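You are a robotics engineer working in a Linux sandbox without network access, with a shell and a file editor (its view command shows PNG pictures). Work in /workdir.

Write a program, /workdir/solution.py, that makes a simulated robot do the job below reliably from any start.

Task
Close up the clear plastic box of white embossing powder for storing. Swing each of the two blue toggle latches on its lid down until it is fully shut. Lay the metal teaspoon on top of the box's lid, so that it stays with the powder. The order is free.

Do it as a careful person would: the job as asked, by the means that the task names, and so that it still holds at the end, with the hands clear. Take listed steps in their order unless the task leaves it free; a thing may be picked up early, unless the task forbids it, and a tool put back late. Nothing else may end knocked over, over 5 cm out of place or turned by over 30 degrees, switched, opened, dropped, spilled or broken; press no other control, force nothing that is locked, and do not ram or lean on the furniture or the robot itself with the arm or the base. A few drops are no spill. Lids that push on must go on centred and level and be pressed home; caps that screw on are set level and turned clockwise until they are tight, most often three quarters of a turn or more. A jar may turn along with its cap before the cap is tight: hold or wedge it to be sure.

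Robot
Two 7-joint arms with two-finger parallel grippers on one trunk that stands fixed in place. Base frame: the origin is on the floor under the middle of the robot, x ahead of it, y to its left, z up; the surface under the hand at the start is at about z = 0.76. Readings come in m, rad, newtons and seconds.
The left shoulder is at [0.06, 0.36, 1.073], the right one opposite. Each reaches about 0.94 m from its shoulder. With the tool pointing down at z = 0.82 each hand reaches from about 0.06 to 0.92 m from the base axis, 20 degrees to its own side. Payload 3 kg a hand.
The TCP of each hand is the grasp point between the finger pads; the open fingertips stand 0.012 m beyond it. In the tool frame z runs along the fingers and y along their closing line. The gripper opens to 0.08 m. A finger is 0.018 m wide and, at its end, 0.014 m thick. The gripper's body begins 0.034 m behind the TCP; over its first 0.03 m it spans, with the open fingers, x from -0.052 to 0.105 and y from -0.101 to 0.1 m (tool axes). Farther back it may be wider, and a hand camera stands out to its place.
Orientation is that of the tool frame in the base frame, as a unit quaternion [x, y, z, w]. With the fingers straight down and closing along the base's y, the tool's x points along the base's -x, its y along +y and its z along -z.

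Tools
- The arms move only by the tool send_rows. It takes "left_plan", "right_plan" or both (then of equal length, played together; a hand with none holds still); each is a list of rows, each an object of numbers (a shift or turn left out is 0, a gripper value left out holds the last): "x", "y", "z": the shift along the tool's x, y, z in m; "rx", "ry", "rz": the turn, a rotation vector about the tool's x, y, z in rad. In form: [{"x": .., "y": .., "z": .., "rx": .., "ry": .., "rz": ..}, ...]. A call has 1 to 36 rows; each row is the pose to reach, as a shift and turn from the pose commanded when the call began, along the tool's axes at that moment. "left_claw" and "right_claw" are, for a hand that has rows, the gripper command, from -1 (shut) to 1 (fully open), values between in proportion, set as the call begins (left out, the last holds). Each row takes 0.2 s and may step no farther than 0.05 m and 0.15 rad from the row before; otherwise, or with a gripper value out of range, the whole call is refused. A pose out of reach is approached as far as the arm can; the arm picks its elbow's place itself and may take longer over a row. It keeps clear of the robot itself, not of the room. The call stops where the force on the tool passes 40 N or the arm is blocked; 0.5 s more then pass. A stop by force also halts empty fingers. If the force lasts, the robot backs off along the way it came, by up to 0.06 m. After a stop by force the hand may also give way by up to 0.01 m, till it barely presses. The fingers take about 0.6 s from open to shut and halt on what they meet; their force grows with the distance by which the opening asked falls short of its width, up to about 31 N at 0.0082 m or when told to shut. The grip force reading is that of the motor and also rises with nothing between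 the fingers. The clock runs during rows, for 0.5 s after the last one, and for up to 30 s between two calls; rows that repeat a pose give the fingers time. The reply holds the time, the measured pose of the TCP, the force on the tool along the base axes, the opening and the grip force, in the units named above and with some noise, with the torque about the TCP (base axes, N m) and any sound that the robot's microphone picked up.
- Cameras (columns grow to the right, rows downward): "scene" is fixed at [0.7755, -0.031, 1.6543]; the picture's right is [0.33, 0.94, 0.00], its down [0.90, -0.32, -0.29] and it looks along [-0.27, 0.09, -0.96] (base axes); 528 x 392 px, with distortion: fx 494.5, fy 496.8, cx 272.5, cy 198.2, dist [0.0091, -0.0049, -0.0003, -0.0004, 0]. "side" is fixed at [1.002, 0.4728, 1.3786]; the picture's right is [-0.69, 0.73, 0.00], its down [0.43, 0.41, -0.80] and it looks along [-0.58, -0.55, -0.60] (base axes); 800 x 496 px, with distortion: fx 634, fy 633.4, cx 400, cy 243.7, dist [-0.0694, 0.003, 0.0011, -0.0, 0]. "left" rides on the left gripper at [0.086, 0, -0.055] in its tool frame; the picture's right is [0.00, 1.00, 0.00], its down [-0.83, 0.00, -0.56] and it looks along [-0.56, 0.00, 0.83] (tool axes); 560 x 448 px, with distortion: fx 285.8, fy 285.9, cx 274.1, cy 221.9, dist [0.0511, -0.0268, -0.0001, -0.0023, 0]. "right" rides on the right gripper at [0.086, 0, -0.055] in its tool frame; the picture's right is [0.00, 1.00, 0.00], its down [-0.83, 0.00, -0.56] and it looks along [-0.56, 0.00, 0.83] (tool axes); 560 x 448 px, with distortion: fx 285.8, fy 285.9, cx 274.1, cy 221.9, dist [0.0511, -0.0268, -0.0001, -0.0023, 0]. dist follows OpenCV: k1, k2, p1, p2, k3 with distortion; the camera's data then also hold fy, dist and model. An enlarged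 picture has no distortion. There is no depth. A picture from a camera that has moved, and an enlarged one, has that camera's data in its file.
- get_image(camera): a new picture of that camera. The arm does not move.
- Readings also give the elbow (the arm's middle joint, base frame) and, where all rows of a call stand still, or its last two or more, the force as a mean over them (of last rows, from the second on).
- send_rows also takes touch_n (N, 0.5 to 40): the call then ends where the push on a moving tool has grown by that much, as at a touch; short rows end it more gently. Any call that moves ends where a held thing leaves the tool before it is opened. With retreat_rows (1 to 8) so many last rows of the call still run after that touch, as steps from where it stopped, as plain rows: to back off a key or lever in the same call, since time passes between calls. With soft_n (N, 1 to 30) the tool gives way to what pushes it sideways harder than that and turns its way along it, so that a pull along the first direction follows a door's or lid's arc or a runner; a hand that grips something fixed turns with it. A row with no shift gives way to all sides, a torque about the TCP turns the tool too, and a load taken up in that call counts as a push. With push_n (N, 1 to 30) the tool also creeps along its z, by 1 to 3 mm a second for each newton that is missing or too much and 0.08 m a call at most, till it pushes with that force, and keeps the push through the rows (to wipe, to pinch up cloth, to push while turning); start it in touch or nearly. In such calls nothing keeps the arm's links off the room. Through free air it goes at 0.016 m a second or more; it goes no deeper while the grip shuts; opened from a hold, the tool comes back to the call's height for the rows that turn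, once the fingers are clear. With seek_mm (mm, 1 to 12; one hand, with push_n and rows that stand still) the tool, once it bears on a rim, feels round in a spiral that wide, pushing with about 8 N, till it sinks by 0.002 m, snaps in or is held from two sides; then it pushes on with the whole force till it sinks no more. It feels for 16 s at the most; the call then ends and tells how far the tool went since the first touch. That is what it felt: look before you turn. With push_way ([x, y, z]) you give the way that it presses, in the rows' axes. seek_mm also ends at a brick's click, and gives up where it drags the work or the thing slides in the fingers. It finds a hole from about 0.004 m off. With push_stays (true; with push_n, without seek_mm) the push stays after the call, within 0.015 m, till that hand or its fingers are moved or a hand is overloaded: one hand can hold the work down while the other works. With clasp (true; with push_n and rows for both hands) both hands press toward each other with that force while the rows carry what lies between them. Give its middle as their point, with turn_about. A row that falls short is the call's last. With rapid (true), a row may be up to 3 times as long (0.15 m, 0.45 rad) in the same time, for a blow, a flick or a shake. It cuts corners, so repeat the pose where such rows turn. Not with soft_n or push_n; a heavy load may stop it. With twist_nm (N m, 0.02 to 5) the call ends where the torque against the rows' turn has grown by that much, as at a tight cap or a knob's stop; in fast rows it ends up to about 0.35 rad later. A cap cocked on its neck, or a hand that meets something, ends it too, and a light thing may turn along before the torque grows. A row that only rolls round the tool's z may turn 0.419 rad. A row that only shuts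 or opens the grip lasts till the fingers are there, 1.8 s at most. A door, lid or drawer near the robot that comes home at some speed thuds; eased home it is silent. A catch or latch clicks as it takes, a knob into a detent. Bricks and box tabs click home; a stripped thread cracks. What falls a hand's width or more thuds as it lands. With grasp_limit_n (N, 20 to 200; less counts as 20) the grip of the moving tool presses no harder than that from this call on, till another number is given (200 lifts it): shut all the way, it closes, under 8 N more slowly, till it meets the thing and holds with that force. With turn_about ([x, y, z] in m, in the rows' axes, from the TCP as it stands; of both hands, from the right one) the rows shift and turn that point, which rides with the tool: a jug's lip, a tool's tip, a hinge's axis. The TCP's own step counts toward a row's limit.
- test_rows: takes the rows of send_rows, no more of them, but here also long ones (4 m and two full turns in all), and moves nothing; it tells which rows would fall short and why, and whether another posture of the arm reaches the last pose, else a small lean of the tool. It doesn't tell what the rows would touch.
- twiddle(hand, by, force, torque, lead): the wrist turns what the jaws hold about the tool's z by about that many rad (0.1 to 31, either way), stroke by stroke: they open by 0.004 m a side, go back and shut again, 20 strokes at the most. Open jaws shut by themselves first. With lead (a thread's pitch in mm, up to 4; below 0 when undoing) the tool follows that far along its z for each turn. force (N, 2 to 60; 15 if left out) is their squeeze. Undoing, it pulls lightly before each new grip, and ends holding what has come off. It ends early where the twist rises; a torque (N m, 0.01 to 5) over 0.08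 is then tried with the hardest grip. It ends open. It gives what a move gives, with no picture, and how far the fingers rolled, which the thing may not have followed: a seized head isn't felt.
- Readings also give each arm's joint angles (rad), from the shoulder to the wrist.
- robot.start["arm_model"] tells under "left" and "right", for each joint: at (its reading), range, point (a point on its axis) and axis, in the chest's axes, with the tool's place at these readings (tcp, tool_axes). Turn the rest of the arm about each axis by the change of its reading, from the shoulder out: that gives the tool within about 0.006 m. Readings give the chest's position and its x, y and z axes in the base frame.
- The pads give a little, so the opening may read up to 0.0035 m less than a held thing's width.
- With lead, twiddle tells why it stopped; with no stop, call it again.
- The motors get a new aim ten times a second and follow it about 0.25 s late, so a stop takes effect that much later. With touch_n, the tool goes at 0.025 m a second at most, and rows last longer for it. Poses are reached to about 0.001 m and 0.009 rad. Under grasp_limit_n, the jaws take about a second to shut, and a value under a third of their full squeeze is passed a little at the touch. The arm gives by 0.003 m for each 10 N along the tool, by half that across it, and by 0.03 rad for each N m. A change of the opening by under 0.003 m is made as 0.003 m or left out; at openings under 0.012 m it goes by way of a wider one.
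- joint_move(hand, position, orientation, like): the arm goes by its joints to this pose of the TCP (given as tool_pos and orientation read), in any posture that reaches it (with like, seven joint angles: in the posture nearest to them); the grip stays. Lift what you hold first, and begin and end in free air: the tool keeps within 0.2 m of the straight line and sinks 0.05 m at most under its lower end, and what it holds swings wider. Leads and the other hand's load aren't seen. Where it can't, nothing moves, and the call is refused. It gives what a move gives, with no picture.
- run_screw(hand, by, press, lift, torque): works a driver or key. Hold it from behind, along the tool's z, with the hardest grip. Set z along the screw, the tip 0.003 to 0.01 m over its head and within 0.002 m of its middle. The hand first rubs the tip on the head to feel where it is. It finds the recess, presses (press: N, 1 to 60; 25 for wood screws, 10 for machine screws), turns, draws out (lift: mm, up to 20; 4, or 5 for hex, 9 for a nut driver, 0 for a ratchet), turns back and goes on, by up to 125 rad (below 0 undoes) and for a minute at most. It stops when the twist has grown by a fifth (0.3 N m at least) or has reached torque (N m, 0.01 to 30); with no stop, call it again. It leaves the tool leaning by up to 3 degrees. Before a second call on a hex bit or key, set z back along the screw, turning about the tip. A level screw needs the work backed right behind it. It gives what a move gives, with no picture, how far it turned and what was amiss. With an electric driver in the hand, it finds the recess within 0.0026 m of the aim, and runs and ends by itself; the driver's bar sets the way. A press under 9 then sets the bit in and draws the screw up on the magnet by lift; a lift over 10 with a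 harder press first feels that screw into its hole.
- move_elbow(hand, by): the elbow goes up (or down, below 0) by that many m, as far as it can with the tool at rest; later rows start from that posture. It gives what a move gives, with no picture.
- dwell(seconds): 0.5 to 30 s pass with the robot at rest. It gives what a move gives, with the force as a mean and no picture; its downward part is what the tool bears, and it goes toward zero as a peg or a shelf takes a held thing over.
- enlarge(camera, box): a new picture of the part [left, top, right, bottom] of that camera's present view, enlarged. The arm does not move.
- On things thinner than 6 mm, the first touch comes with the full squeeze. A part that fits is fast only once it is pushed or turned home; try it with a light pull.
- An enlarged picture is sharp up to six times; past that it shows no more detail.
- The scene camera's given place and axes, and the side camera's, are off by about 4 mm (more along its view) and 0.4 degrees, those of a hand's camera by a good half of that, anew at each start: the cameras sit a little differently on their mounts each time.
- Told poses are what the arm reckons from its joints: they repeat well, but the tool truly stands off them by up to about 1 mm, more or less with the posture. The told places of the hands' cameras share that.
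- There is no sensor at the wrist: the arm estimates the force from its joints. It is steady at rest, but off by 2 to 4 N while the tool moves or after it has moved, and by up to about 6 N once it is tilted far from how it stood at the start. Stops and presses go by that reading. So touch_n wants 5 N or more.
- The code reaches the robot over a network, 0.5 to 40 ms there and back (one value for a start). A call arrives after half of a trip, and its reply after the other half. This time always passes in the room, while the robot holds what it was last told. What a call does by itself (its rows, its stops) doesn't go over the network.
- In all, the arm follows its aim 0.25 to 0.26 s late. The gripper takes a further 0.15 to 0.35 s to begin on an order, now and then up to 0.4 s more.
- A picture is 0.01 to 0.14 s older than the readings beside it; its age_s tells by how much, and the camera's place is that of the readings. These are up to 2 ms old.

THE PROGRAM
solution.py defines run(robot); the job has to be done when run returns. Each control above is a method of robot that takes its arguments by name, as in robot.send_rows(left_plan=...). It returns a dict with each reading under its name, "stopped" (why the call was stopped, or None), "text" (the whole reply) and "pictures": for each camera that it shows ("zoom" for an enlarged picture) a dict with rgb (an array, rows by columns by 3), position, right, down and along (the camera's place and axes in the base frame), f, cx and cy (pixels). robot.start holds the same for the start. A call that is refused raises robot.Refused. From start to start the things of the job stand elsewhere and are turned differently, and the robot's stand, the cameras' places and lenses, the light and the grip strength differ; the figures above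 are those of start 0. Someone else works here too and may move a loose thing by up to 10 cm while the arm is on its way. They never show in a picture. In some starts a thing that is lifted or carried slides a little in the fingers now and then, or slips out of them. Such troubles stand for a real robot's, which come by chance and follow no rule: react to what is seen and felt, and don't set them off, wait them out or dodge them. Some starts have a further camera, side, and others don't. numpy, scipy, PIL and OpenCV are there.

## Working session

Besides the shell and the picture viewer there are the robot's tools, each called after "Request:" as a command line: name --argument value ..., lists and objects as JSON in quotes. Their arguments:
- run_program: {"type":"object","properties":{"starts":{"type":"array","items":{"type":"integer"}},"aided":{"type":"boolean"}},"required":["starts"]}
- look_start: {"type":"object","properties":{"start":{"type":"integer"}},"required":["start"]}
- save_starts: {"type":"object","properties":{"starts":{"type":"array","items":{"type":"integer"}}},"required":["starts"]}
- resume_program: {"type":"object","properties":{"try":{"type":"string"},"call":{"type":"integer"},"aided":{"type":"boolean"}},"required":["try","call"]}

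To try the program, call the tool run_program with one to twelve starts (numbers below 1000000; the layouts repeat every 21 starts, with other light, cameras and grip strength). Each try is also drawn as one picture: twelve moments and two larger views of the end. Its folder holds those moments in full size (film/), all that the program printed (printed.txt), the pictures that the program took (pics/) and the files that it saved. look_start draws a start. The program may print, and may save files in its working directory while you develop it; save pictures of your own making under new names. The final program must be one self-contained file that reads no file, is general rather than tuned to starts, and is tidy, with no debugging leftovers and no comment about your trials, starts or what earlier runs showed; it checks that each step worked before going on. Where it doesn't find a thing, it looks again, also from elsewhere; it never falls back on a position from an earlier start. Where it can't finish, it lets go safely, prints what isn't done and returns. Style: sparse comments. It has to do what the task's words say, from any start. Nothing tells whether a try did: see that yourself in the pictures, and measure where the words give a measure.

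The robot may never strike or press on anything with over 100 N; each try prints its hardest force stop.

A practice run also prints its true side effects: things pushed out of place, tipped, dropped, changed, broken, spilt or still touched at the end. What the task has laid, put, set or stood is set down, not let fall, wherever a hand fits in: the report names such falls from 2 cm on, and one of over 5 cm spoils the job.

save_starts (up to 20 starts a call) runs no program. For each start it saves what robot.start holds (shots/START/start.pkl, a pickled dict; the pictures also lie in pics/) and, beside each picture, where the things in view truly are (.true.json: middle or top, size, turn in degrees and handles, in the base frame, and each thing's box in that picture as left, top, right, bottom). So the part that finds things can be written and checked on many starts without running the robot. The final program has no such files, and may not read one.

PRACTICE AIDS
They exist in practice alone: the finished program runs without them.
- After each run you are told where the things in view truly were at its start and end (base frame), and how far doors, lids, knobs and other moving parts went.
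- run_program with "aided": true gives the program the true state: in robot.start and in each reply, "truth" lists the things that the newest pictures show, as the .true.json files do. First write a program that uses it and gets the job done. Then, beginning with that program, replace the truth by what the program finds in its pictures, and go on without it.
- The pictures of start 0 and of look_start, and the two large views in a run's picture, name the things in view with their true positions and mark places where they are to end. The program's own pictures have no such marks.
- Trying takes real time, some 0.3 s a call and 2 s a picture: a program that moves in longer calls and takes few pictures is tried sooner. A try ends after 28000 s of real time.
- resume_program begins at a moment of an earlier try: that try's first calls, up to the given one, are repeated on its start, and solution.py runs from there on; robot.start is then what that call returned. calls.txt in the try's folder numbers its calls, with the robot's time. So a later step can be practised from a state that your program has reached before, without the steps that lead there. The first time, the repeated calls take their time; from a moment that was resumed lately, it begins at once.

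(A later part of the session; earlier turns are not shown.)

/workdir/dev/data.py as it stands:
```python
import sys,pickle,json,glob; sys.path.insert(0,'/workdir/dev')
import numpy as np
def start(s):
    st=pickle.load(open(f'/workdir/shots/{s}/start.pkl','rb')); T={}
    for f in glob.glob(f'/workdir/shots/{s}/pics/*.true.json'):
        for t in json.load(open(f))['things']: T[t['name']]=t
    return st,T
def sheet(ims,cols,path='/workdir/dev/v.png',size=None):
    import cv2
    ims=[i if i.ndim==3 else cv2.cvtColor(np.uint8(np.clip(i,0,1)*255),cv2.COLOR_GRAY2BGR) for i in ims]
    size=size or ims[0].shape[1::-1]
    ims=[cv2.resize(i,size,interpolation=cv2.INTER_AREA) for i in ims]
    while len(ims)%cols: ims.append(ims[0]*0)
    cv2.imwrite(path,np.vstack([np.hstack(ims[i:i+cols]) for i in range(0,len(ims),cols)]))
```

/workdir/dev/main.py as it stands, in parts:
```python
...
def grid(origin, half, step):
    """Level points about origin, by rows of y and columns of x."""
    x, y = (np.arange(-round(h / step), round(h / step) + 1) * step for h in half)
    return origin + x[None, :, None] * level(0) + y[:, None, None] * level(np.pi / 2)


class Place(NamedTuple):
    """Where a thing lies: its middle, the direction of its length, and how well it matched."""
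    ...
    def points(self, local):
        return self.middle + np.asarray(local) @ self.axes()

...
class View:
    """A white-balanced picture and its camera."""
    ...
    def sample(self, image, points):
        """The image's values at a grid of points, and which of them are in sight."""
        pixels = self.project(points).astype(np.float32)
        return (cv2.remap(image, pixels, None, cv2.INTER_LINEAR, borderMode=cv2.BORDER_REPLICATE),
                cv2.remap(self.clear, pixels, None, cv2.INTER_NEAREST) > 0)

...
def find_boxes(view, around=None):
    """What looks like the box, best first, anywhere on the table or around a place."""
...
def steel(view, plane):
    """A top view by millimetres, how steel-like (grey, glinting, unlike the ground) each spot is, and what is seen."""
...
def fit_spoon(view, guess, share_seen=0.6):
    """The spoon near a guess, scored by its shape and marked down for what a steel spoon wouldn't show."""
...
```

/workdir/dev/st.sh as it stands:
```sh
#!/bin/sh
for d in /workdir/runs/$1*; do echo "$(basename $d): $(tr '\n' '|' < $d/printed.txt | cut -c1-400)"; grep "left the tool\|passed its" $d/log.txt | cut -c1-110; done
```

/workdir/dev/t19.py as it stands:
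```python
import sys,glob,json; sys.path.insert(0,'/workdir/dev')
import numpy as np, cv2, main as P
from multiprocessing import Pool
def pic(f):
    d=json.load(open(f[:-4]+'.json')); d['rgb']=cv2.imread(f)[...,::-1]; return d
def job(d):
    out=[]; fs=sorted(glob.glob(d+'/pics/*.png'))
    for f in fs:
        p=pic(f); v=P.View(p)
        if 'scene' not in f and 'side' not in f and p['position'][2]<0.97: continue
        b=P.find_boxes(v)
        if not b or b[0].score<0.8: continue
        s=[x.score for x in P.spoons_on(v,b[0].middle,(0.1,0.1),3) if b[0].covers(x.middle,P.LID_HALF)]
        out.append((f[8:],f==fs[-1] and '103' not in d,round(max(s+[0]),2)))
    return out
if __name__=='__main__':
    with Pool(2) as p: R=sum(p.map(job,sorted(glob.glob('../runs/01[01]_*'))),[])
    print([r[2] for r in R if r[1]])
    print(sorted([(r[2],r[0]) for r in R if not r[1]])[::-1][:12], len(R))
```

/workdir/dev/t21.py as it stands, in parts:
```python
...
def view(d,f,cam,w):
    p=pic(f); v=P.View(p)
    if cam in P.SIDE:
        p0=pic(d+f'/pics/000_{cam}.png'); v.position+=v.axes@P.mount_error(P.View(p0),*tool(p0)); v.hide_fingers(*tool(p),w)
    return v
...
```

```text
truly, at the start (base frame, m): right powder box latch middle [0.774, -0.069, 0.821], turned to 100.0 degrees (shut 0.0, open 100.0); left powder box latch middle [0.687, 0.103, 0.821], turned to 100.0 degrees (shut 0.0, open 100.0); teaspoon middle [0.473, 0.37, 0.767], turned -120.0 degrees; powder box lid middle [0.731, 0.017, 0.815], turned -63.0 degrees; powder tray middle [0.715, 0.27, 0.77], turned -4.0 degrees; scrap paper middle [0.725, 0.42, 0.76], its own corners [[0.648, 0.468, 0.76], [0.654, 0.364, 0.76], [0.802, 0.371, 0.76], [0.796, 0.476, 0.76]], 100% lying open; piece of twine middle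 [0.591, 0.518, 0.761]; large clear stamp middle [0.645, -0.205, 0.769], turned -82.0 degrees; heat tool switch middle [0.728, -0.277, 0.792], turned to -0.0 degrees (shut 0.0, open -22.0); card front middle [0.9, 0.27, 0.76], turned -86.0 degrees; heat tool middle [0.762, -0.3, 0.792], turned 10.0 degrees; dust cloth middle [0.715, 0.595, 0.761], its own corners [[0.642, 0.68, 0.761], [0.629, 0.523, 0.764], [0.785, 0.509, 0.764], [0.799, 0.667, 0.762]], 100% lying open; embossing powder box middle [0.731, 0.017, 0.789], turned -63.0 degrees; anti-static powder brush middle [0.792, -0.131, 0.778], turned 13.0 degrees; craft mat middle [0.8, -0.15, 0.761], turned -90.0 degrees; stamp scrubber middle [0.93, 0.47, 0.767], turned -94.0 degrees
truly, at the end (base frame, m): right powder box latch middle [0.772, -0.066, 0.811], turned to -0.0 degrees (shut 0.0, open 100.0); left powder box latch middle [0.689, 0.1, 0.811], turned to -0.0 degrees (shut 0.0, open 100.0); teaspoon middle [0.735, 0.011, 0.826], turned -64.0 degrees; powder box lid middle [0.73, 0.017, 0.815], turned -64.0 degrees; piece of twine middle [0.591, 0.518, 0.761]; scrap paper middle [0.725, 0.42, 0.76], its own corners [[0.648, 0.468, 0.76], [0.654, 0.364, 0.76], [0.802, 0.371, 0.76], [0.796, 0.476, 0.76]], 100% lying open; dust cloth middle [0.715, 0.595, 0.761], its own corners [[0.642, 0.68, 0.761], [0.629, 0.523, 0.764], [0.785, 0.509, 0.764], [0.799, 0.667, 0.762]], 100% lying open; heat tool switch middle [0.728, -0.277, 0.792], turned to -0.0 degrees (shut 0.0, open -22.0); heat tool middle [0.762, -0.3, 0.792], turned 10.0 degrees; gel pen middle [0.653, -0.725, 0.764], turned -92.0 degrees; tweezer arm middle [0.789, -0.397, 0.768], turned to -0.0 degrees (shut 0.0, open 4.0); powder tray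 middle [0.715, 0.27, 0.77], turned -4.0 degrees; cross-lock tweezers middle [0.807, -0.391, 0.77], turned -6.0 degrees; large clear stamp middle [0.645, -0.205, 0.769], turned -82.0 degrees; heat tool cord middle [0.818, -0.554, 0.768]; gift box lid middle [0.86, 0.61, 0.794], turned -82.0 degrees
truly, parts that move: right powder box latch turns from 0 (shut) to 100 (open) degrees: 100 at the start, -0 to 100 on the way, -0 at the end; left powder box latch turns from 0 (shut) to 100 (open) degrees: 100 at the start, -0 to 100 on the way, -0 at the end; heat tool switch turns from 0 (shut) to -22 (open) degrees: -0 at the start, -0 to -0 on the way, -0 at the end; tweezer arm turns from 0 (shut) to 4 (open) degrees: -0 at the start, -0 to -0 on the way, -0 at the end; wire stand turns from 0 (shut) to 62 (open) degrees: -0 at the start, -0 to -0 on the way, -0 at the end
Setback: the spoon is not seen to lie well on the lid.
Setback: the spoon is not in sight.
Setback: the spoon is not in sight.
Setback: the spoon is not in sight.
Setback: the spoon is not in sight.
Setback: the spoon is not in sight.
Setback: the spoon is not in sight.
Setback: the spoon is not in sight.
Setback: the spoon is not in sight.
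Setback: the spoon is not in sight.
Setback: the spoon is not in sight.
Setback: the spoon is not in sight.
Setback: the spoon is not in sight.
Setback: the spoon is not in sight.
Setback: the spoon is not in sight.
Setback: the spoon is not in sight.
Not done: laying the spoon on the lid (16 attempts failed).

start 115: the program ran to its end; ended at 60 s after 41 calls; force stops 0; side effects: none; picture: runs/016_start115/film.png
truly, at the start (base frame, m): right powder box latch middle [0.724, -0.119, 0.821], turned to 100.0 degrees (shut 0.0, open 100.0); left powder box latch middle [0.637, 0.053, 0.821], turned to 100.0 degrees (shut 0.0, open 100.0); teaspoon middle [0.351, 0.165, 0.767], turned -178.0 degrees; powder box lid middle [0.681, -0.033, 0.815], turned -63.0 degrees; large clear stamp middle [0.595, -0.255, 0.769], turned -82.0 degrees; powder tray middle [0.665, 0.22, 0.77], turned -4.0 degrees; heat tool switch middle [0.678, -0.327, 0.792], turned to -0.0 degrees (shut 0.0, open -22.0); heat tool middle [0.712, -0.35, 0.792], turned 10.0 degrees; anti-static powder brush middle [0.742, -0.181, 0.778], turned 13.0 degrees; scrap paper middle [0.675, 0.37, 0.76], its own corners [[0.598, 0.418, 0.76], [0.604, 0.314, 0.76], [0.752, 0.321, 0.76], [0.746, 0.426, 0.76]], 100% lying open; craft mat middle [0.75, -0.2, 0.761], turned -90.0 degrees; embossing powder box middle [0.681, -0.033, 0.789], turned -63.0 degrees; brush cap middle [0.748, -0.127, 0.774], turned 13.0 degrees; piece of twine middle [0.541, 0.468, 0.761]; wire stand middle [0.777, -0.339, 0.773], turned to -0.0 degrees (shut 0.0, open 62.0); cross-lock tweezers middle [0.757, -0.441, 0.77], turned -6.0 degrees
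truly, at the end (base frame, m): right powder box latch middle [0.723, -0.117, 0.811], turned to -0.0 degrees (shut 0.0, open 100.0); left powder box latch middle [0.64, 0.049, 0.811], turned to -0.0 degrees (shut 0.0, open 100.0); teaspoon middle [0.682, -0.036, 0.826], turned -64.0 degrees; powder box lid middle [0.681, -0.034, 0.815], turned -63.0 degrees; piece of twine middle [0.541, 0.468, 0.761]; dust cloth middle [0.665, 0.545, 0.761], its own corners [[0.592, 0.63, 0.761], [0.579, 0.473, 0.764], [0.735, 0.459, 0.764], [0.749, 0.617, 0.762]], 100% lying open; heat tool switch middle [0.678, -0.327, 0.792], turned to -0.0 degrees (shut 0.0, open -22.0); scrap paper middle [0.675, 0.37, 0.76], its own corners [[0.598, 0.418, 0.76], [0.604, 0.314, 0.76], [0.752, 0.321, 0.76], [0.746, 0.426, 0.76]], 100% lying open; heat tool middle [0.712, -0.35, 0.792], turned 10.0 degrees; tweezer arm middle [0.739, -0.447, 0.768], turned to -0.0 degrees (shut 0.0, open 4.0); large clear stamp middle [0.595, -0.255, 0.769], turned -82.0 degrees; cross-lock tweezers middle [0.757, -0.441, 0.77], turned -6.0 degrees; heat tool cord middle [0.768, -0.604, 0.768]; gift box lid middle [0.81, 0.56, 0.794], turned -82.0 degrees; wire stand middle [0.777, -0.339, 0.773], turned to -0.0 degrees (shut 0.0, open 62.0); powder tray middle [0.665, 0.22, 0.77], turned -4.0 degrees
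truly, parts that move: right powder box latch turns from 0 (shut) to 100 (open) degrees: 100 at the start, -0 to 100 on the way, -0 at the end; left powder box latch turns from 0 (shut) to 100 (open) degrees: 100 at the start, -0 to 100 on the way, -0 at the end; heat tool switch turns from 0 (shut) to -22 (open) degrees: -0 at the start, -0 to -0 on the way, -0 at the end; wire stand turns from 0 (shut) to 62 (open) degrees: -0 at the start, -0 to -0 on the way, -0 at the end; tweezer arm turns from 0 (shut) to 4 (open) degrees: -0 at the start, -0 to -0 on the way, -0 at the end
Done: both latches are shut and the spoon lies on the lid.

start 116: the program ran to its end; ended at 59 s after 40 calls; force stops 0; side effects: none; picture: runs/016_start116/film.png
truly, at the start (base frame, m): right powder box latch middle [0.724, -0.119, 0.821], turned to 100.0 degrees (shut 0.0, open 100.0); left powder box latch middle [0.637, 0.054, 0.821], turned to 100.0 degrees (shut 0.0, open 100.0); teaspoon middle [0.382, -0.303, 0.767], turned -48.0 degrees; powder box lid middle [0.681, -0.033, 0.815], turned -63.0 degrees; large clear stamp middle [0.595, -0.255, 0.769], turned -82.0 degrees; powder tray middle [0.665, 0.22, 0.77], turned -4.0 degrees; embossing powder box middle [0.681, -0.033, 0.789], turned -63.0 degrees; heat tool switch middle [0.678, -0.327, 0.792], turned to -0.0 degrees (shut 0.0, open -22.0); heat tool middle [0.712, -0.35, 0.792], turned 10.0 degrees; card front middle [0.85, 0.22, 0.76], turned -86.0 degrees; scrap paper middle [0.675, 0.37, 0.76], its own corners [[0.598, 0.419, 0.76], [0.604, 0.314, 0.76], [0.752, 0.321, 0.76], [0.746, 0.426, 0.76]], 100% lying open; anti-static powder brush middle [0.742, -0.181, 0.778], turned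 13.0 degrees; brush cap middle [0.748, -0.127, 0.774], turned 13.0 degrees; craft mat middle [0.75, -0.2, 0.761], turned -90.0 degrees; ink pad lid middle [0.833, -0.085, 0.775], turned -76.0 degrees; small clear stamp middle [0.91, 0.045, 0.769], turned -70.0 degrees
truly, at the end (base frame, m): right powder box latch middle [0.722, -0.115, 0.811], turned to -0.0 degrees (shut 0.0, open 100.0); left powder box latch middle [0.639, 0.051, 0.811], turned to -0.0 degrees (shut 0.0, open 100.0); teaspoon middle [0.681, -0.032, 0.826], turned -64.0 degrees; powder box lid middle [0.68, -0.032, 0.815], turned -63.0 degrees; piece of twine middle [0.54, 0.468, 0.761]; dust cloth middle [0.665, 0.545, 0.761], its own corners [[0.592, 0.63, 0.761], [0.579, 0.473, 0.764], [0.735, 0.46, 0.764], [0.749, 0.617, 0.762]], 100% lying open; heat tool switch middle [0.678, -0.327, 0.792], turned to -0.0 degrees (shut 0.0, open -22.0); scrap paper middle [0.675, 0.37, 0.76], its own corners [[0.598, 0.419, 0.76], [0.604, 0.314, 0.76], [0.752, 0.321, 0.76], [0.746, 0.426, 0.76]], 100% lying open; heat tool middle [0.712, -0.35, 0.792], turned 10.0 degrees; tweezer arm middle [0.739, -0.447, 0.768], turned to -0.0 degrees (shut 0.0, open 4.0); large clear stamp middle [0.595, -0.255, 0.769], turned -82.0 degrees; cross-lock tweezers middle [0.757, -0.44, 0.77], turned -6.0 degrees; heat tool cord middle [0.768, -0.604, 0.768]; gift box lid middle [0.81, 0.56, 0.794], turned -82.0 degrees; wire stand middle [0.777, -0.339, 0.773], turned to -0.0 degrees (shut 0.0, open 62.0); powder tray middle [0.665, 0.22, 0.77], turned -4.0 degrees
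truly, parts that move: right powder box latch turns from 0 (shut) to 100 (open) degrees: 100 at the start, -0 to 100 on the way, -0 at the end; left powder box latch turns from 0 (shut) to 100 (open) degrees: 100 at the start, -0 to 100 on the way, -0 at the end; heat tool switch turns from 0 (shut) to -22 (open) degrees: -0 at the start, -0 to -0 on the way, -0 at the end; wire stand turns from 0 (shut) to 62 (open) degrees: -0 at the start, -0 to -0 on the way, -0 at the end; tweezer arm turns from 0 (shut) to 4 (open) degrees: -0 at the start, -0 to -0 on the way, -0 at the end
Done: both latches are shut and the spoon lies on the lid.

start 117: the program ran to its end; ended at 59 s after 40 calls; force stops 0; side effects: none; picture: runs/016_start117/film.png
truly, at the start (base frame, m): right powder box latch middle [0.724, -0.019, 0.821], turned to 100.0 degrees (shut 0.0, open 100.0); left powder box latch middle [0.637, 0.154, 0.821], turned to 100.0 degrees (shut 0.0, open 100.0); teaspoon middle [0.377, 0.077, 0.767], turned -160.0 degrees; powder box lid middle [0.681, 0.067, 0.815], turned -63.0 degrees; large clear stamp middle [0.595, -0.155, 0.769], turned -82.0 degrees; heat tool switch middle [0.678, -0.227, 0.792], turned to -0.0 degrees (shut 0.0, open -22.0); heat tool middle [0.712, -0.25, 0.792], turned 10.0 degrees; anti-static powder brush middle [0.742, -0.081, 0.778], turned 13.0 degrees; powder tray middle [0.665, 0.32, 0.77], turned -4.0 degrees; craft mat middle [0.75, -0.1, 0.761], turned -90.0 degrees; wire stand middle [0.777, -0.239, 0.773], turned to -0.0 degrees (shut 0.0, open 62.0); cross-lock tweezers middle [0.757, -0.34, 0.77], turned -6.0 degrees; scrap paper middle [0.675, 0.47, 0.76], its own corners [[0.598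, 0.519, 0.76], [0.604, 0.414, 0.76], [0.752, 0.421, 0.76], [0.746, 0.526, 0.76]], 100% lying open; tweezer arm middle [0.739, -0.347, 0.768], turned to -0.0 degrees (shut 0.0, open 4.0); brush cap middle [0.748, -0.027, 0.774], turned 13.0 degrees; embossing powder box middle [0.681, 0.067, 0.789], turned -63.0 degrees
truly, at the end (base frame, m): right powder box latch middle [0.723, -0.017, 0.811], turned to -0.0 degrees (shut 0.0, open 100.0); left powder box latch middle [0.64, 0.149, 0.811], turned to -0.0 degrees (shut 0.0, open 100.0); teaspoon middle [0.683, 0.066, 0.826], turned -64.0 degrees; powder box lid middle [0.681, 0.066, 0.815], turned -63.0 degrees; scrap paper middle [0.675, 0.47, 0.76], its own corners [[0.598, 0.519, 0.76], [0.604, 0.414, 0.76], [0.752, 0.421, 0.76], [0.746, 0.526, 0.76]], 100% lying open; gel pen middle [0.604, -0.674, 0.764], turned -92.0 degrees; powder tray middle [0.665, 0.32, 0.77], turned -4.0 degrees; heat tool cord middle [0.768, -0.504, 0.768]; tweezer arm middle [0.739, -0.347, 0.768], turned to -0.0 degrees (shut 0.0, open 4.0); cross-lock tweezers middle [0.757, -0.34, 0.77], turned -6.0 degrees; heat tool middle [0.712, -0.25, 0.792], turned 10.0 degrees; heat tool switch middle [0.678, -0.227, 0.792], turned to -0.0 degrees (shut 0.0, open -22.0); gel pen middle [0.708, -0.689, 0.764], turned -83.0 degrees; card strip middle [0.55, -0.8, 0.76], turned -87.0 degrees; large clear stamp middle [0.595, -0.155, 0.769], turned -82.0 degrees; card strip middle [0.615, -0.8, 0.76], turned -92.0 degrees
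truly, parts that move: right powder box latch turns from 0 (shut) to 100 (open) degrees: 100 at the start, -0 to 100 on the way, -0 at the end; left powder box latch turns from 0 (shut) to 100 (open) degrees: 100 at the start, -0 to 100 on the way, -0 at the end; heat tool switch turns from 0 (shut) to -22 (open) degrees: -0 at the start, -0 to -0 on the way, -0 at the end; wire stand turns from 0 (shut) to 62 (open) degrees: -0 at the start, -0 to -0 on the way, -0 at the end; tweezer arm turns from 0 (shut) to 4 (open) degrees: -0 at the start, -0 to -0 on the way, -0 at the end
Done: both latches are shut and the spoon lies on the lid.

start 118: the program ran to its end; ended at 57 s after 40 calls; force stops 0; side effects: none; picture: runs/016_start118/film.png
truly, at the start (base frame, m): right powder box latch middle [0.724, -0.069, 0.821], turned to 100.0 degrees (shut 0.0, open 100.0); left powder box latch middle [0.637, 0.103, 0.821], turned to 100.0 degrees (shut 0.0, open 100.0); teaspoon middle [0.432, 0.074, 0.767], turned -108.0 degrees; powder box lid middle [0.681, 0.017, 0.815], turned -63.0 degrees; large clear stamp middle [0.595, -0.205, 0.769], turned -82.0 degrees; powder tray middle [0.665, 0.27, 0.77], turned -4.0 degrees; heat tool switch middle [0.678, -0.277, 0.792], turned to -0.0 degrees (shut 0.0, open -22.0); scrap paper middle [0.675, 0.42, 0.76], its own corners [[0.598, 0.468, 0.76], [0.604, 0.364, 0.76], [0.752, 0.371, 0.76], [0.746, 0.476, 0.76]], 100% lying open; heat tool middle [0.712, -0.3, 0.792], turned 10.0 degrees; anti-static powder brush middle [0.742, -0.131, 0.778], turned 13.0 degrees; piece of twine middle [0.541, 0.518, 0.761]; embossing powder box middle [0.681, 0.017, 0.789], turned -63.0 degrees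; craft mat middle [0.75, -0.15, 0.761], turned -90.0 degrees; brush cap middle [0.748, -0.077, 0.774], turned 13.0 degrees; wire stand middle [0.777, -0.289, 0.773], turned to -0.0 degrees (shut 0.0, open 62.0); card front middle [0.85, 0.27, 0.76], turned -86.0 degrees
truly, at the end (base frame, m): right powder box latch middle [0.723, -0.066, 0.811], turned to -0.0 degrees (shut 0.0, open 100.0); left powder box latch middle [0.64, 0.1, 0.811], turned to -0.0 degrees (shut 0.0, open 100.0); teaspoon middle [0.684, 0.01, 0.826], turned -63.0 degrees; powder box lid middle [0.681, 0.017, 0.815], turned -64.0 degrees; piece of twine middle [0.541, 0.518, 0.761]; scrap paper middle [0.675, 0.42, 0.76], its own corners [[0.598, 0.468, 0.76], [0.604, 0.364, 0.76], [0.752, 0.371, 0.76], [0.746, 0.476, 0.76]], 100% lying open; dust cloth middle [0.665, 0.595, 0.761], its own corners [[0.592, 0.68, 0.761], [0.579, 0.523, 0.764], [0.735, 0.509, 0.764], [0.749, 0.667, 0.762]], 100% lying open; heat tool switch middle [0.678, -0.277, 0.792], turned to -0.0 degrees (shut 0.0, open -22.0); heat tool middle [0.712, -0.3, 0.792], turned 10.0 degrees; tweezer arm middle [0.739, -0.397, 0.768], turned to -0.0 degrees (shut 0.0, open 4.0); cross-lock tweezers middle [0.757, -0.391, 0.77], turned -6.0 degrees; powder tray middle [0.665, 0.27, 0.77], turned -4.0 degrees; gel pen middle [0.603, -0.725, 0.764], turned -92.0 degrees; heat tool cord middle [0.768, -0.554, 0.768]; large clear stamp middle [0.595, -0.205, 0.769], turned -82.0 degrees; gift box lid middle [0.81, 0.61, 0.794], turned -82.0 degrees
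truly, parts that move: right powder box latch turns from 0 (shut) to 100 (open) degrees: 100 at the start, -0 to 100 on the way, -0 at the end; left powder box latch turns from 0 (shut) to 100 (open) degrees: 100 at the start, -0 to 100 on the way, -0 at the end; heat tool switch turns from 0 (shut) to -22 (open) degrees: -0 at the start, -0 to -0 on the way, -0 at the end; wire stand turns from 0 (shut) to 62 (open) degrees: -0 at the start, -0 to -0 on the way, -0 at the end; tweezer arm turns from 0 (shut) to 4 (open) degrees: -0 at the start, -0 to -0 on the way, -0 at the end
Done: both latches are shut and the spoon lies on the lid.

start 119: the program ran to its end; ended at 58 s after 40 calls; force stops 0; side effects: none; picture: runs/016_start119/film.png
truly, at the start (base frame, m): right powder box latch middle [0.724, -0.069, 0.821], turned to 100.0 degrees (shut 0.0, open 100.0); left powder box latch middle [0.637, 0.104, 0.821], turned to 100.0 degrees (shut 0.0, open 100.0); teaspoon middle [0.353, 0.013, 0.767], turned -79.0 degrees; powder box lid middle [0.681, 0.017, 0.815], turned -63.0 degrees; large clear stamp middle [0.595, -0.205, 0.769], turned -82.0 degrees; heat tool switch middle [0.678, -0.277, 0.792], turned to -0.0 degrees (shut 0.0, open -22.0); powder tray middle [0.665, 0.27, 0.77], turned -4.0 degrees; anti-static powder brush middle [0.742, -0.131, 0.778], turned 13.0 degrees; heat tool middle [0.712, -0.3, 0.792], turned 10.0 degrees; craft mat middle [0.75, -0.15, 0.761], turned -90.0 degrees; brush cap middle [0.748, -0.077, 0.774], turned 13.0 degrees; embossing powder box middle [0.681, 0.017, 0.789], turned -63.0 degrees; wire stand middle [0.777, -0.289, 0.773], turned to -0.0 degrees (shut 0.0, open 62.0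); heart tag middle [0.803, -0.144, 0.763], turned -69.0 degrees; cross-lock tweezers middle [0.757, -0.39, 0.77], turned -6.0 degrees; scrap paper middle [0.675, 0.42, 0.76], its own corners [[0.598, 0.469, 0.76], [0.604, 0.364, 0.76], [0.752, 0.371, 0.76], [0.746, 0.476, 0.76]], 100% lying open
truly, at the end (base frame, m): right powder box latch middle [0.723, -0.066, 0.811], turned to -0.0 degrees (shut 0.0, open 100.0); left powder box latch middle [0.64, 0.1, 0.811], turned to -0.0 degrees (shut 0.0, open 100.0); teaspoon middle [0.681, 0.018, 0.826], turned -63.0 degrees; powder box lid middle [0.681, 0.017, 0.815], turned -63.0 degrees; piece of twine middle [0.54, 0.518, 0.761]; scrap paper middle [0.675, 0.42, 0.76], its own corners [[0.598, 0.469, 0.76], [0.604, 0.364, 0.76], [0.752, 0.371, 0.76], [0.746, 0.476, 0.76]], 100% lying open; dust cloth middle [0.665, 0.595, 0.761], its own corners [[0.592, 0.68, 0.761], [0.579, 0.523, 0.764], [0.735, 0.51, 0.764], [0.749, 0.667, 0.762]], 100% lying open; heat tool switch middle [0.678, -0.277, 0.792], turned to -0.0 degrees (shut 0.0, open -22.0); heat tool middle [0.712, -0.3, 0.792], turned 10.0 degrees; tweezer arm middle [0.739, -0.397, 0.768], turned to -0.0 degrees (shut 0.0, open 4.0); cross-lock tweezers middle [0.757, -0.39, 0.77], turned -6.0 degrees; powder tray middle [0.665, 0.27, 0.77], turned -4.0 degrees; gel pen middle [0.604, -0.724, 0.764], turned -92.0 degrees; heat tool cord middle [0.768, -0.554, 0.768]; large clear stamp middle [0.595, -0.205, 0.769], turned -82.0 degrees; gift box lid middle [0.81, 0.61, 0.794], turned -82.0 degrees
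truly, parts that move: right powder box latch turns from 0 (shut) to 100 (open) degrees: 100 at the start, -0 to 100 on the way, -0 at the end; left powder box latch turns from 0 (shut) to 100 (open) degrees: 100 at the start, -0 to 100 on the way, -0 at the end; heat tool switch turns from 0 (shut) to -22 (open) degrees: -0 at the start, -0 to -0 on the way, -0 at the end; wire stand turns from 0 (shut) to 62 (open) degrees: -0 at the start, -0 to -0 on the way, -0 at the end; tweezer arm turns from 0 (shut) to 4 (open) degrees: -0 at the start, -0 to -0 on the way, -0 at the end
Done: both latches are shut and the spoon lies on the lid.

start 120: the program ran to its end; ended at 75 s after 54 calls; force stops 0; side effects: none; picture: runs/016_start120/film.png
truly, at the start (base frame, m): right powder box latch middle [0.724, -0.119, 0.821], turned to 100.0 degrees (shut 0.0, open 100.0); left powder box latch middle [0.637, 0.053, 0.821], turned to 100.0 degrees (shut 0.0, open 100.0); teaspoon middle [0.36, 0.015, 0.767], turned -105.0 degrees; powder box lid middle [0.681, -0.033, 0.815], turned -63.0 degrees; large clear stamp middle [0.595, -0.255, 0.769], turned -82.0 degrees; powder tray middle [0.665, 0.22, 0.77], turned -4.0 degrees; heat tool switch middle [0.678, -0.327, 0.792], turned to -0.0 degrees (shut 0.0, open -22.0); heat tool middle [0.712, -0.35, 0.792], turned 10.0 degrees; scrap paper middle [0.675, 0.37, 0.76], its own corners [[0.598, 0.418, 0.76], [0.604, 0.314, 0.76], [0.752, 0.321, 0.76], [0.746, 0.426, 0.76]], 100% lying open; anti-static powder brush middle [0.742, -0.181, 0.778], turned 13.0 degrees; piece of twine middle [0.541, 0.468, 0.761]; embossing powder box middle [0.681, -0.033, 0.789], turned -63.0 degrees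; craft mat middle [0.75, -0.2, 0.761], turned -90.0 degrees; brush cap middle [0.748, -0.127, 0.774], turned 13.0 degrees; wire stand middle [0.777, -0.339, 0.773], turned to -0.0 degrees (shut 0.0, open 62.0); cross-lock tweezers middle [0.757, -0.441, 0.77], turned -6.0 degrees
truly, at the end (base frame, m): right powder box latch middle [0.723, -0.115, 0.811], turned to -0.0 degrees (shut 0.0, open 100.0); left powder box latch middle [0.639, 0.05, 0.811], turned to -0.0 degrees (shut 0.0, open 100.0); teaspoon middle [0.679, -0.032, 0.826], turned -65.0 degrees; powder box lid middle [0.681, -0.033, 0.815], turned -63.0 degrees; piece of twine middle [0.541, 0.468, 0.761]; dust cloth middle [0.665, 0.545, 0.761], its own corners [[0.592, 0.63, 0.761], [0.579, 0.473, 0.764], [0.735, 0.459, 0.764], [0.749, 0.617, 0.762]], 100% lying open; heat tool switch middle [0.678, -0.327, 0.792], turned to -0.0 degrees (shut 0.0, open -22.0); scrap paper middle [0.675, 0.37, 0.76], its own corners [[0.598, 0.418, 0.76], [0.604, 0.314, 0.76], [0.752, 0.321, 0.76], [0.746, 0.426, 0.76]], 100% lying open; heat tool middle [0.712, -0.35, 0.792], turned 10.0 degrees; tweezer arm middle [0.739, -0.447, 0.768], turned to -0.0 degrees (shut 0.0, open 4.0); cross-lock tweezers middle [0.757, -0.441, 0.77], turned -6.0 degrees; large clear stamp middle [0.595, -0.255, 0.769], turned -82.0 degrees; heat tool cord middle [0.768, -0.604, 0.768]; gift box lid middle [0.81, 0.56, 0.794], turned -82.0 degrees; wire stand middle [0.777, -0.339, 0.773], turned to -0.0 degrees (shut 0.0, open 62.0); powder tray middle [0.665, 0.22, 0.77], turned -4.0 degrees
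truly, parts that move: right powder box latch turns from 0 (shut) to 100 (open) degrees: 100 at the start, -0 to 100 on the way, -0 at the end; left powder box latch turns from 0 (shut) to 100 (open) degrees: 100 at the start, -0 to 100 on the way, -0 at the end; heat tool switch turns from 0 (shut) to -22 (open) degrees: -0 at the start, -0 to -0 on the way, -0 at the end; wire stand turns from 0 (shut) to 62 (open) degrees: -0 at the start, -0 to -0 on the way, -0 at the end; tweezer arm turns from 0 (shut) to 4 (open) degrees: -0 at the start, -0 to -0 on the way, -0 at the end
Setback: the spoon is not where it was.
Setback: the spoon is not where it was.
Done: both latches are shut and the spoon lies on the lid.

start 121: the program ran to its end; ended at 61 s after 40 calls; force stops 0; side effects: none; picture: runs/016_start121/film.png
truly, at the start (base frame, m): right powder box latch middle [0.724, -0.069, 0.821], turned to 100.0 degrees (shut 0.0, open 100.0); left powder box latch middle [0.637, 0.104, 0.821], turned to 100.0 degrees (shut 0.0, open 100.0); teaspoon middle [0.336, 0.242, 0.767], turned 59.0 degrees; powder box lid middle [0.681, 0.017, 0.815], turned -63.0 degrees; heat tool switch middle [0.678, -0.277, 0.792], turned to -0.0 degrees (shut 0.0, open -22.0); heat tool middle [0.712, -0.3, 0.792], turned 10.0 degrees; large clear stamp middle [0.595, -0.205, 0.769], turned -82.0 degrees; anti-static powder brush middle [0.742, -0.131, 0.778], turned 13.0 degrees; craft mat middle [0.75, -0.15, 0.761], turned -90.0 degrees; wire stand middle [0.777, -0.289, 0.773], turned to -0.0 degrees (shut 0.0, open 62.0); brush cap middle [0.748, -0.077, 0.774], turned 13.0 degrees; heart tag middle [0.803, -0.144, 0.763], turned -69.0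 degrees; cross-lock tweezers middle [0.757, -0.39, 0.77], turned -6.0 degrees; tweezer arm middle [0.739, -0.397, 0.768], turned to -0.0 degrees (shut 0.0, open 4.0); embossing powder box middle [0.681, 0.017, 0.789], turned -63.0 degrees; powder tray middle [0.665, 0.27, 0.77], turned -4.0 degrees
truly, at the end (base frame, m): right powder box latch middle [0.723, -0.067, 0.811], turned to -0.0 degrees (shut 0.0, open 100.0); left powder box latch middle [0.64, 0.099, 0.811], turned to -0.0 degrees (shut 0.0, open 100.0); teaspoon middle [0.678, 0.021, 0.826], turned 116.0 degrees; powder box lid middle [0.681, 0.016, 0.815], turned -63.0 degrees; piece of twine middle [0.54, 0.518, 0.761]; scrap paper middle [0.675, 0.42, 0.76], its own corners [[0.598, 0.469, 0.76], [0.604, 0.364, 0.76], [0.752, 0.371, 0.76], [0.746, 0.476, 0.76]], 100% lying open; dust cloth middle [0.665, 0.595, 0.761], its own corners [[0.592, 0.68, 0.761], [0.579, 0.523, 0.764], [0.735, 0.51, 0.764], [0.749, 0.667, 0.762]], 100% lying open; heat tool switch middle [0.678, -0.277, 0.792], turned to -0.0 degrees (shut 0.0, open -22.0); heat tool middle [0.712, -0.3, 0.792], turned 10.0 degrees; tweezer arm middle [0.739, -0.397, 0.768], turned to -0.0 degrees (shut 0.0, open 4.0); cross-lock tweezers middle [0.757, -0.39, 0.77], turned -6.0 degrees; powder tray middle [0.665, 0.27, 0.77], turned -4.0 degrees; gel pen middle [0.604, -0.724, 0.764], turned -92.0 degrees; heat tool cord middle [0.768, -0.554, 0.768]; large clear stamp middle [0.595, -0.205, 0.769], turned -82.0 degrees; wire stand middle [0.777, -0.289, 0.773], turned to -0.0 degrees (shut 0.0, open 62.0)
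truly, parts that move: right powder box latch turns from 0 (shut) to 100 (open) degrees: 100 at the start, -0 to 100 on the way, -0 at the end; left powder box latch turns from 0 (shut) to 100 (open) degrees: 100 at the start, -0 to 100 on the way, -0 at the end; heat tool switch turns from 0 (shut) to -22 (open) degrees: -0 at the start, -0 to -0 on the way, -0 at the end; wire stand turns from 0 (shut) to 62 (open) degrees: -0 at the start, -0 to -0 on the way, -0 at the end; tweezer arm turns from 0 (shut) to 4 (open) degrees: -0 at the start, -0 to -0 on the way, -0 at the end
Done: both latches are shut and the spoon lies on the lid.

start 122: the program ran to its end; ended at 82 s after 55 calls; force stops 0; side effects: none; picture: runs/016_start122/film.png
truly, at the start (base frame, m): right powder box latch middle [0.724, -0.019, 0.821], turned to 100.0 degrees (shut 0.0, open 100.0); left powder box latch middle [0.637, 0.153, 0.821], turned to 100.0 degrees (shut 0.0, open 100.0); teaspoon middle [0.289, 0.14, 0.767], turned 176.0 degrees; powder box lid middle [0.681, 0.067, 0.815], turned -63.0 degrees; large clear stamp middle [0.595, -0.155, 0.769], turned -82.0 degrees; heat tool switch middle [0.678, -0.227, 0.792], turned to -0.0 degrees (shut 0.0, open -22.0); heat tool middle [0.712, -0.25, 0.792], turned 10.0 degrees; anti-static powder brush middle [0.742, -0.081, 0.778], turned 13.0 degrees; powder tray middle [0.665, 0.32, 0.77], turned -4.0 degrees; craft mat middle [0.75, -0.1, 0.761], turned -90.0 degrees; brush cap middle [0.748, -0.027, 0.774], turned 13.0 degrees; embossing powder box middle [0.681, 0.067, 0.789], turned -63.0 degrees; wire stand middle [0.777, -0.239, 0.773], turned to -0.0 degrees (shut 0.0, open 62.0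); scrap paper middle [0.675, 0.47, 0.76], its own corners [[0.598, 0.518, 0.76], [0.604, 0.414, 0.76], [0.752, 0.421, 0.76], [0.746, 0.526, 0.76]], 100% lying open; heart tag middle [0.803, -0.094, 0.763], turned -69.0 degrees; cross-lock tweezers middle [0.757, -0.341, 0.77], turned -6.0 degrees
truly, at the end (base frame, m): right powder box latch middle [0.721, -0.016, 0.811], turned to -0.0 degrees (shut 0.0, open 100.0); left powder box latch middle [0.639, 0.15, 0.811], turned to -0.0 degrees (shut 0.0, open 100.0); teaspoon middle [0.68, 0.067, 0.826], turned 115.0 degrees; powder box lid middle [0.68, 0.067, 0.815], turned -64.0 degrees; piece of twine middle [0.541, 0.568, 0.761]; scrap paper middle [0.675, 0.47, 0.76], its own corners [[0.598, 0.518, 0.76], [0.604, 0.414, 0.76], [0.752, 0.421, 0.76], [0.746, 0.526, 0.76]], 100% lying open; gel pen middle [0.603, -0.675, 0.764], turned -92.0 degrees; powder tray middle [0.665, 0.32, 0.77], turned -4.0 degrees; dust cloth middle [0.665, 0.645, 0.761], its own corners [[0.592, 0.73, 0.761], [0.579, 0.573, 0.764], [0.735, 0.559, 0.764], [0.749, 0.717, 0.762]], 100% lying open; heat tool cord middle [0.768, -0.504, 0.768]; tweezer arm middle [0.739, -0.347, 0.768], turned to -0.0 degrees (shut 0.0, open 4.0); cross-lock tweezers middle [0.757, -0.341, 0.77], turned -6.0 degrees; heat tool middle [0.712, -0.25, 0.792], turned 10.0 degrees; heat tool switch middle [0.678, -0.227, 0.792], turned to -0.0 degrees (shut 0.0, open -22.0); gel pen middle [0.707, -0.689, 0.764], turned -83.0 degrees; card strip middle [0.55, -0.8, 0.76], turned -87.0 degrees
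truly, parts that move: right powder box latch turns from 0 (shut) to 100 (open) degrees: 100 at the start, -0 to 100 on the way, -0 at the end; left powder box latch turns from 0 (shut) to 100 (open) degrees: 100 at the start, -0 to 100 on the way, -0 at the end; heat tool switch turns from 0 (shut) to -22 (open) degrees: -0 at the start, -0 to -0 on the way, -0 at the end; wire stand turns from 0 (shut) to 62 (open) degrees: -0 at the start, -0 to -0 on the way, -0 at the end; tweezer arm turns from 0 (shut) to 4 (open) degrees: -0 at the start, -0 to -0 on the way, -0 at the end
Setback: the spoon slipped out.
Done: both latches are shut and the spoon lies on the lid.
```

```bash
cd /workdir; dev/st.sh 016 | grep -v "^016.*: Done" | cut -c1-200; grep -v "^look\|^move" runs/016_start114/log.txt | cut -c1-130 | sed -n 14,42p; grep -B3 -A3 "passed its" runs/016_start113/log.txt | cut -c1-200; ls runs/016_start114/pics/*.png | sed -n 11,26p | xargs -n1 basename | tr '\n' ' '
```

```text
016_start113: Setback: the spoon slipped out.|Done: both latches are shut and the spoon lies on the lid.|
move t=36.2 {'step': 0.0007, 'touch': 6} r [0.3015 0.0741 0.7725] err [0.5 0.1 6.5] w0.0397 F[1.7 1.3 0.2] sto
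SETBACK stopped in row 5 (right hand): the held thing left the tool; the commanded pose 
move t=40.3 {} r [0.3008 0.0744 0.8366] err [ -0.3  -0.7 -23.9] w0.0000 F[ 2.9 -1.9 -0.4] stopped in row 5 (ri
016_start114: Setback: the spoon is not seen to lie well on the lid.|Setback: the spoon is not in sight.|Setback: the spoon is not in sight.|Setback: the spoon is not in sight.|Setback: the spoon is n
016_start120: Setback: the spoon is not where it was.|Setback: the spoon is not where it was.|Done: both latches are shut and the spoon lies on the lid.|
016_start122: Setback: the spoon slipped out.|Done: both latches are shut and the spoon lies on the lid.|
SETBACK stopped in row 6 (right hand): the held thing left the tool; the commanded pose 
move t=44.2 {'step': 0.025} r [0.4215 0.118  0.86  ] err [-259.2   50.3   -0.7] w0.0000 F[-3. -1.  0.] stopped
reaches {'left': (-120, array([0., 0., 0.]))} True
  find_spoons (0.4748 0.3715 0.7600 -120.5 s0.92) 0.8s
  fit_spoon (0.4751 0.3718 0.7600 -120.4 s0.91) 0.0s
  fit_spoon (0.4771 0.3742 0.7600 -120.4 s0.79) 0.0s
  find_boxes (0.7322 0.0169 0.8211 -63.5 s0.91) 0.1s
  find_boxes (0.7312 0.0170 0.8212 -63.6 s0.94) 0.1s
  find_boxes (0.7303 0.0174 0.8196 -63.6 s0.86) 0.1s
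  fit_spoon (0.6644 0.0214 0.8196 -56.3 s0.53) 0.0s
  fit_spoon (0.6920 0.0901 0.8196 -148.0 s0.40) 0.0s
  fit_spoon (0.7998 -0.0366 0.8196 16.1 s-0.34) 0.1s
SETBACK the spoon is not seen to lie well on the lid
reaches {'left': (-64, array([0., 0., 0.]))} True
  find_spoons  0.9s
SETBACK the spoon is not in sight
  find_spoons (0.7387 0.0097 0.8190 -63.9 s0.79) 2.3s
  find_spoons (0.7313 0.0052 0.8190 -62.7 s0.75) 2.1s
  find_spoons  2.2s
  find_spoons  1.9s
  find_spoons  2.0s
  find_spoons  2.1s
  find_spoons  2.0s
  find_spoons  2.3s
  find_spoons  2.0s
  find_spoons  2.0s
reaches {'left': (-64, array([0., 0., 0.]))} True
  find_spoons  0.9s
SETBACK the spoon is not in sight
  find_spoons (0.7386 0.0097 0.8190 -63.9 s0.79) 2.2s
  find_spoons (0.7314 0.0053 0.8190 -62.6 s0.75) 2.1s
  fit_spoon (0.3023 0.0705 0.7600 -64.9 s0.93) 0.0s
move t=31.8 {'step': 0.004, 'touch': 8} r [0.3014 0.0736 0.7906] err [ 0.4 -0.4 -0.4] w0.0397 F[ 4.  -1.   1.5]  
move t=33.8 {'step': 0.002, 'touch': 8} r [0.3008 0.0743 0.7781] err [-0.2  0.3  0.1] w0.0397 F[ 3.5 -1.2 -0.9]  
move t=36.2 {'step': 0.0007, 'touch': 6} r [0.3015 0.0741 0.7725] err [0.5 0.1 6.5] w0.0397 F[1.7 1.3 0.2] stopped in row 10 (right hand): the force on the tool passed its limit at 40 N (the readin 
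move t=36.9 {} r [0.3016 0.0744 0.7737] err [0.1 0.3 0.2] w0.0397 F[ 2.4  1.9 -0.5]  
look right
  fit_spoon (0.3030 0.0688 0.7600 -65.1 s0.83) 0.0s
020_scene.png 024_left.png 026_left.png 033_left.png 038_left.png 043_left.png 047_left.png 050_left.png 053_scene.png 054_side.png 057_left.png 058_right.png 061_left.png 062_right.png 065_left.png 066_right.png 
```

```bash
cd /workdir/dev; cat > t22.py <<'EOF'
from t21 import *
from data import sheet
d='../runs/016_start114'; ims=[]
for n in ('047_left','050_left'):
    v=view(d,f'{d}/pics/{n}.png','left',0.08); b=P.find_boxes(v)[0]
    pl=b.points(P.grid(np.zeros(3),(0.11,0.088),0.001))+0.009*P.UP
    top,layer,seen=P.steel(v,pl)
    ims+=[cv2.imread(f'{d}/pics/{n}.png'),np.uint8(np.clip(top,0,255))[...,::-1],layer]
    print(P.fit_spoon(v,P.Place(np.array([0.735,0.011,0.819]),np.radians(-64))))
sheet(ims,3)
EOF
python t22.py; grep -n -A10 "^def steel" main.py
```

```text
Place(middle=array([ 7.27204617e-01, -4.94383628e-04,  8.19000000e-01]), yaw=np.float64(-1.5352416748459146), score=np.float64(-0.07644453427015785))
Place(middle=array([ 0.72737952, -0.00179202,  0.819     ]), yaw=np.float64(-1.5214265703129326), score=np.float64(-0.09660951993217581))
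268:def steel(view, plane):
269-    """A top view by millimetres, how steel-like (grey, glinting, unlike the ground) each spot is, and what is seen."""
270-    top, seen = view.top_view(view.rgb, plane, 0.001)
271-    ground = cv2.medianBlur(np.uint8(np.clip(top, 0, 255)), 45)
272-    apart = np.abs(np.log((np.minimum(top, 255) + 25) / (ground + np.float32(25)))).max(-1)
273-    shade = np.log(top.mean(-1) + 25)
274-    glint = cv2.GaussianBlur(np.abs(shade - cv2.GaussianBlur(shade, (0, 0), 1.2)), (0, 0), 0.8)
275-    grey = np.clip(2.2 - 10 * np.ptp(top, axis=-1) / (top.max(-1) + 15), 0, 1)
276-    layer = grey * (0.4 * np.minimum(apart / 0.35, 1) + 0.6 * np.minimum(glint / 0.045, 1))
277-    layer = cv2.morphologyEx(layer, cv2.MORPH_CLOSE, cv2.getStructuringElement(cv2.MORPH_ELLIPSE, (7, 7)))
278-    return top, layer * seen, seen
```

View /workdir/dev/v.png

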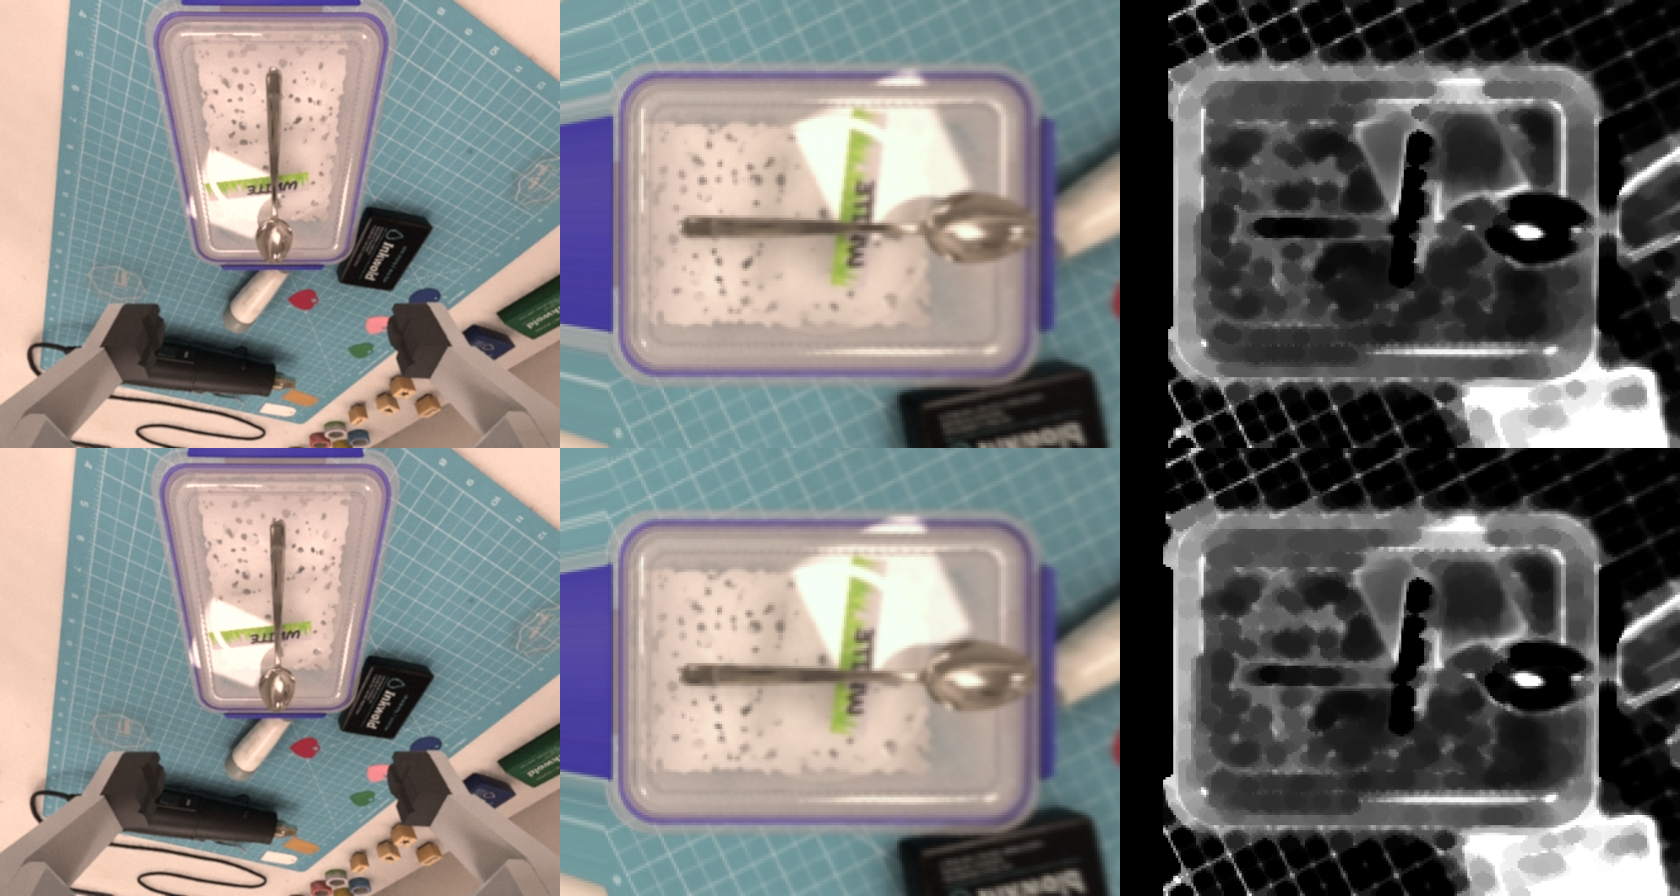

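```bash
cd /workdir/dev; cat > t23.py <<'EOF'
from t19 import *
from data import start
np.set_printoptions(precision=3,suppress=True,linewidth=200)
def chroma(c): return np.log(np.array([c[0]/c[1],c[2]/c[1]]))
def table(p):
    v=P.View(p); g=P.grid(np.array([0.37,0.05,0.76]),(0.12,0.55),0.004)
    val,seen=v.sample(np.float32(p['rgb']),g); val=val[seen]; val=val[val.max(1)<250]
    if len(val)<500: return None
    val=val[val.mean(1)>np.percentile(val.mean(1),40)]
    return chroma(np.median(val/val.mean(1,keepdims=True),0))
def old(rgb):
    high,low=rgb.max(-1),rgb.min(-1); grey=rgb[(high-low<0.3*high)&(high>60)&(high<250)]
    return chroma(np.median(grey/grey.mean(1,keepdims=True),0))
def bright(rgb,q):
    px=rgb[rgb.max(-1)<250]; low=px.min(-1); px=px[low>=np.percentile(low,q)]
    return chroma(np.median(px/px.mean(1,keepdims=True),0))
def job(d):
    out=[]
    for cam in ('left','right','scene','side'):
        fs=sorted(glob.glob(d+f'/pics/*{cam}.png'))[:14]
        if not fs: continue
        ps=[pic(f) for f in fs]; T=[t for t in map(table,ps) if t is not None]
        if not T: continue
        t=np.median(T,0)
        for f,p in zip(fs,ps):
            r=np.float32(p['rgb']); out.append((f[8:],'/000' in f,np.ptp(T,axis=0).max(),t,[old(r)-t]+[bright(r,q)-t for q in (70,85,93)]))
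    return out
if __name__=='__main__':
    with Pool(2) as p: R=sum(p.map(job,sorted(glob.glob('../runs/01[01456]_*'))),[])
    print('spread of table chroma within a camera',np.percentile([r[2] for r in R],[50,90,100]),'casts',np.percentile([r[3] for r in R],[0,50,100],axis=0).T)
    for first in (True,False):
        E=np.array([r[4] for r in R if r[1]==first]); print(first,len(E)); print(np.percentile(np.abs(E).max(-1),[50,90,99,100],axis=0).T)
EOF
python t23.py
```

```text
spread of table chroma within a camera [0.005 0.014 0.027] casts [[-0.052  0.017  0.163]
 [-0.104 -0.044  0.032]]
True 104
[[0.003 0.007 0.013 0.013]
 [0.004 0.008 0.013 0.015]
 [0.005 0.018 0.027 0.029]
 [0.007 0.026 0.036 0.041]]
False 492
[[0.004 0.034 0.057 0.122]
 [0.002 0.019 0.045 0.049]
 [0.002 0.008 0.037 0.039]
 [0.003 0.009 0.029 0.035]]
```

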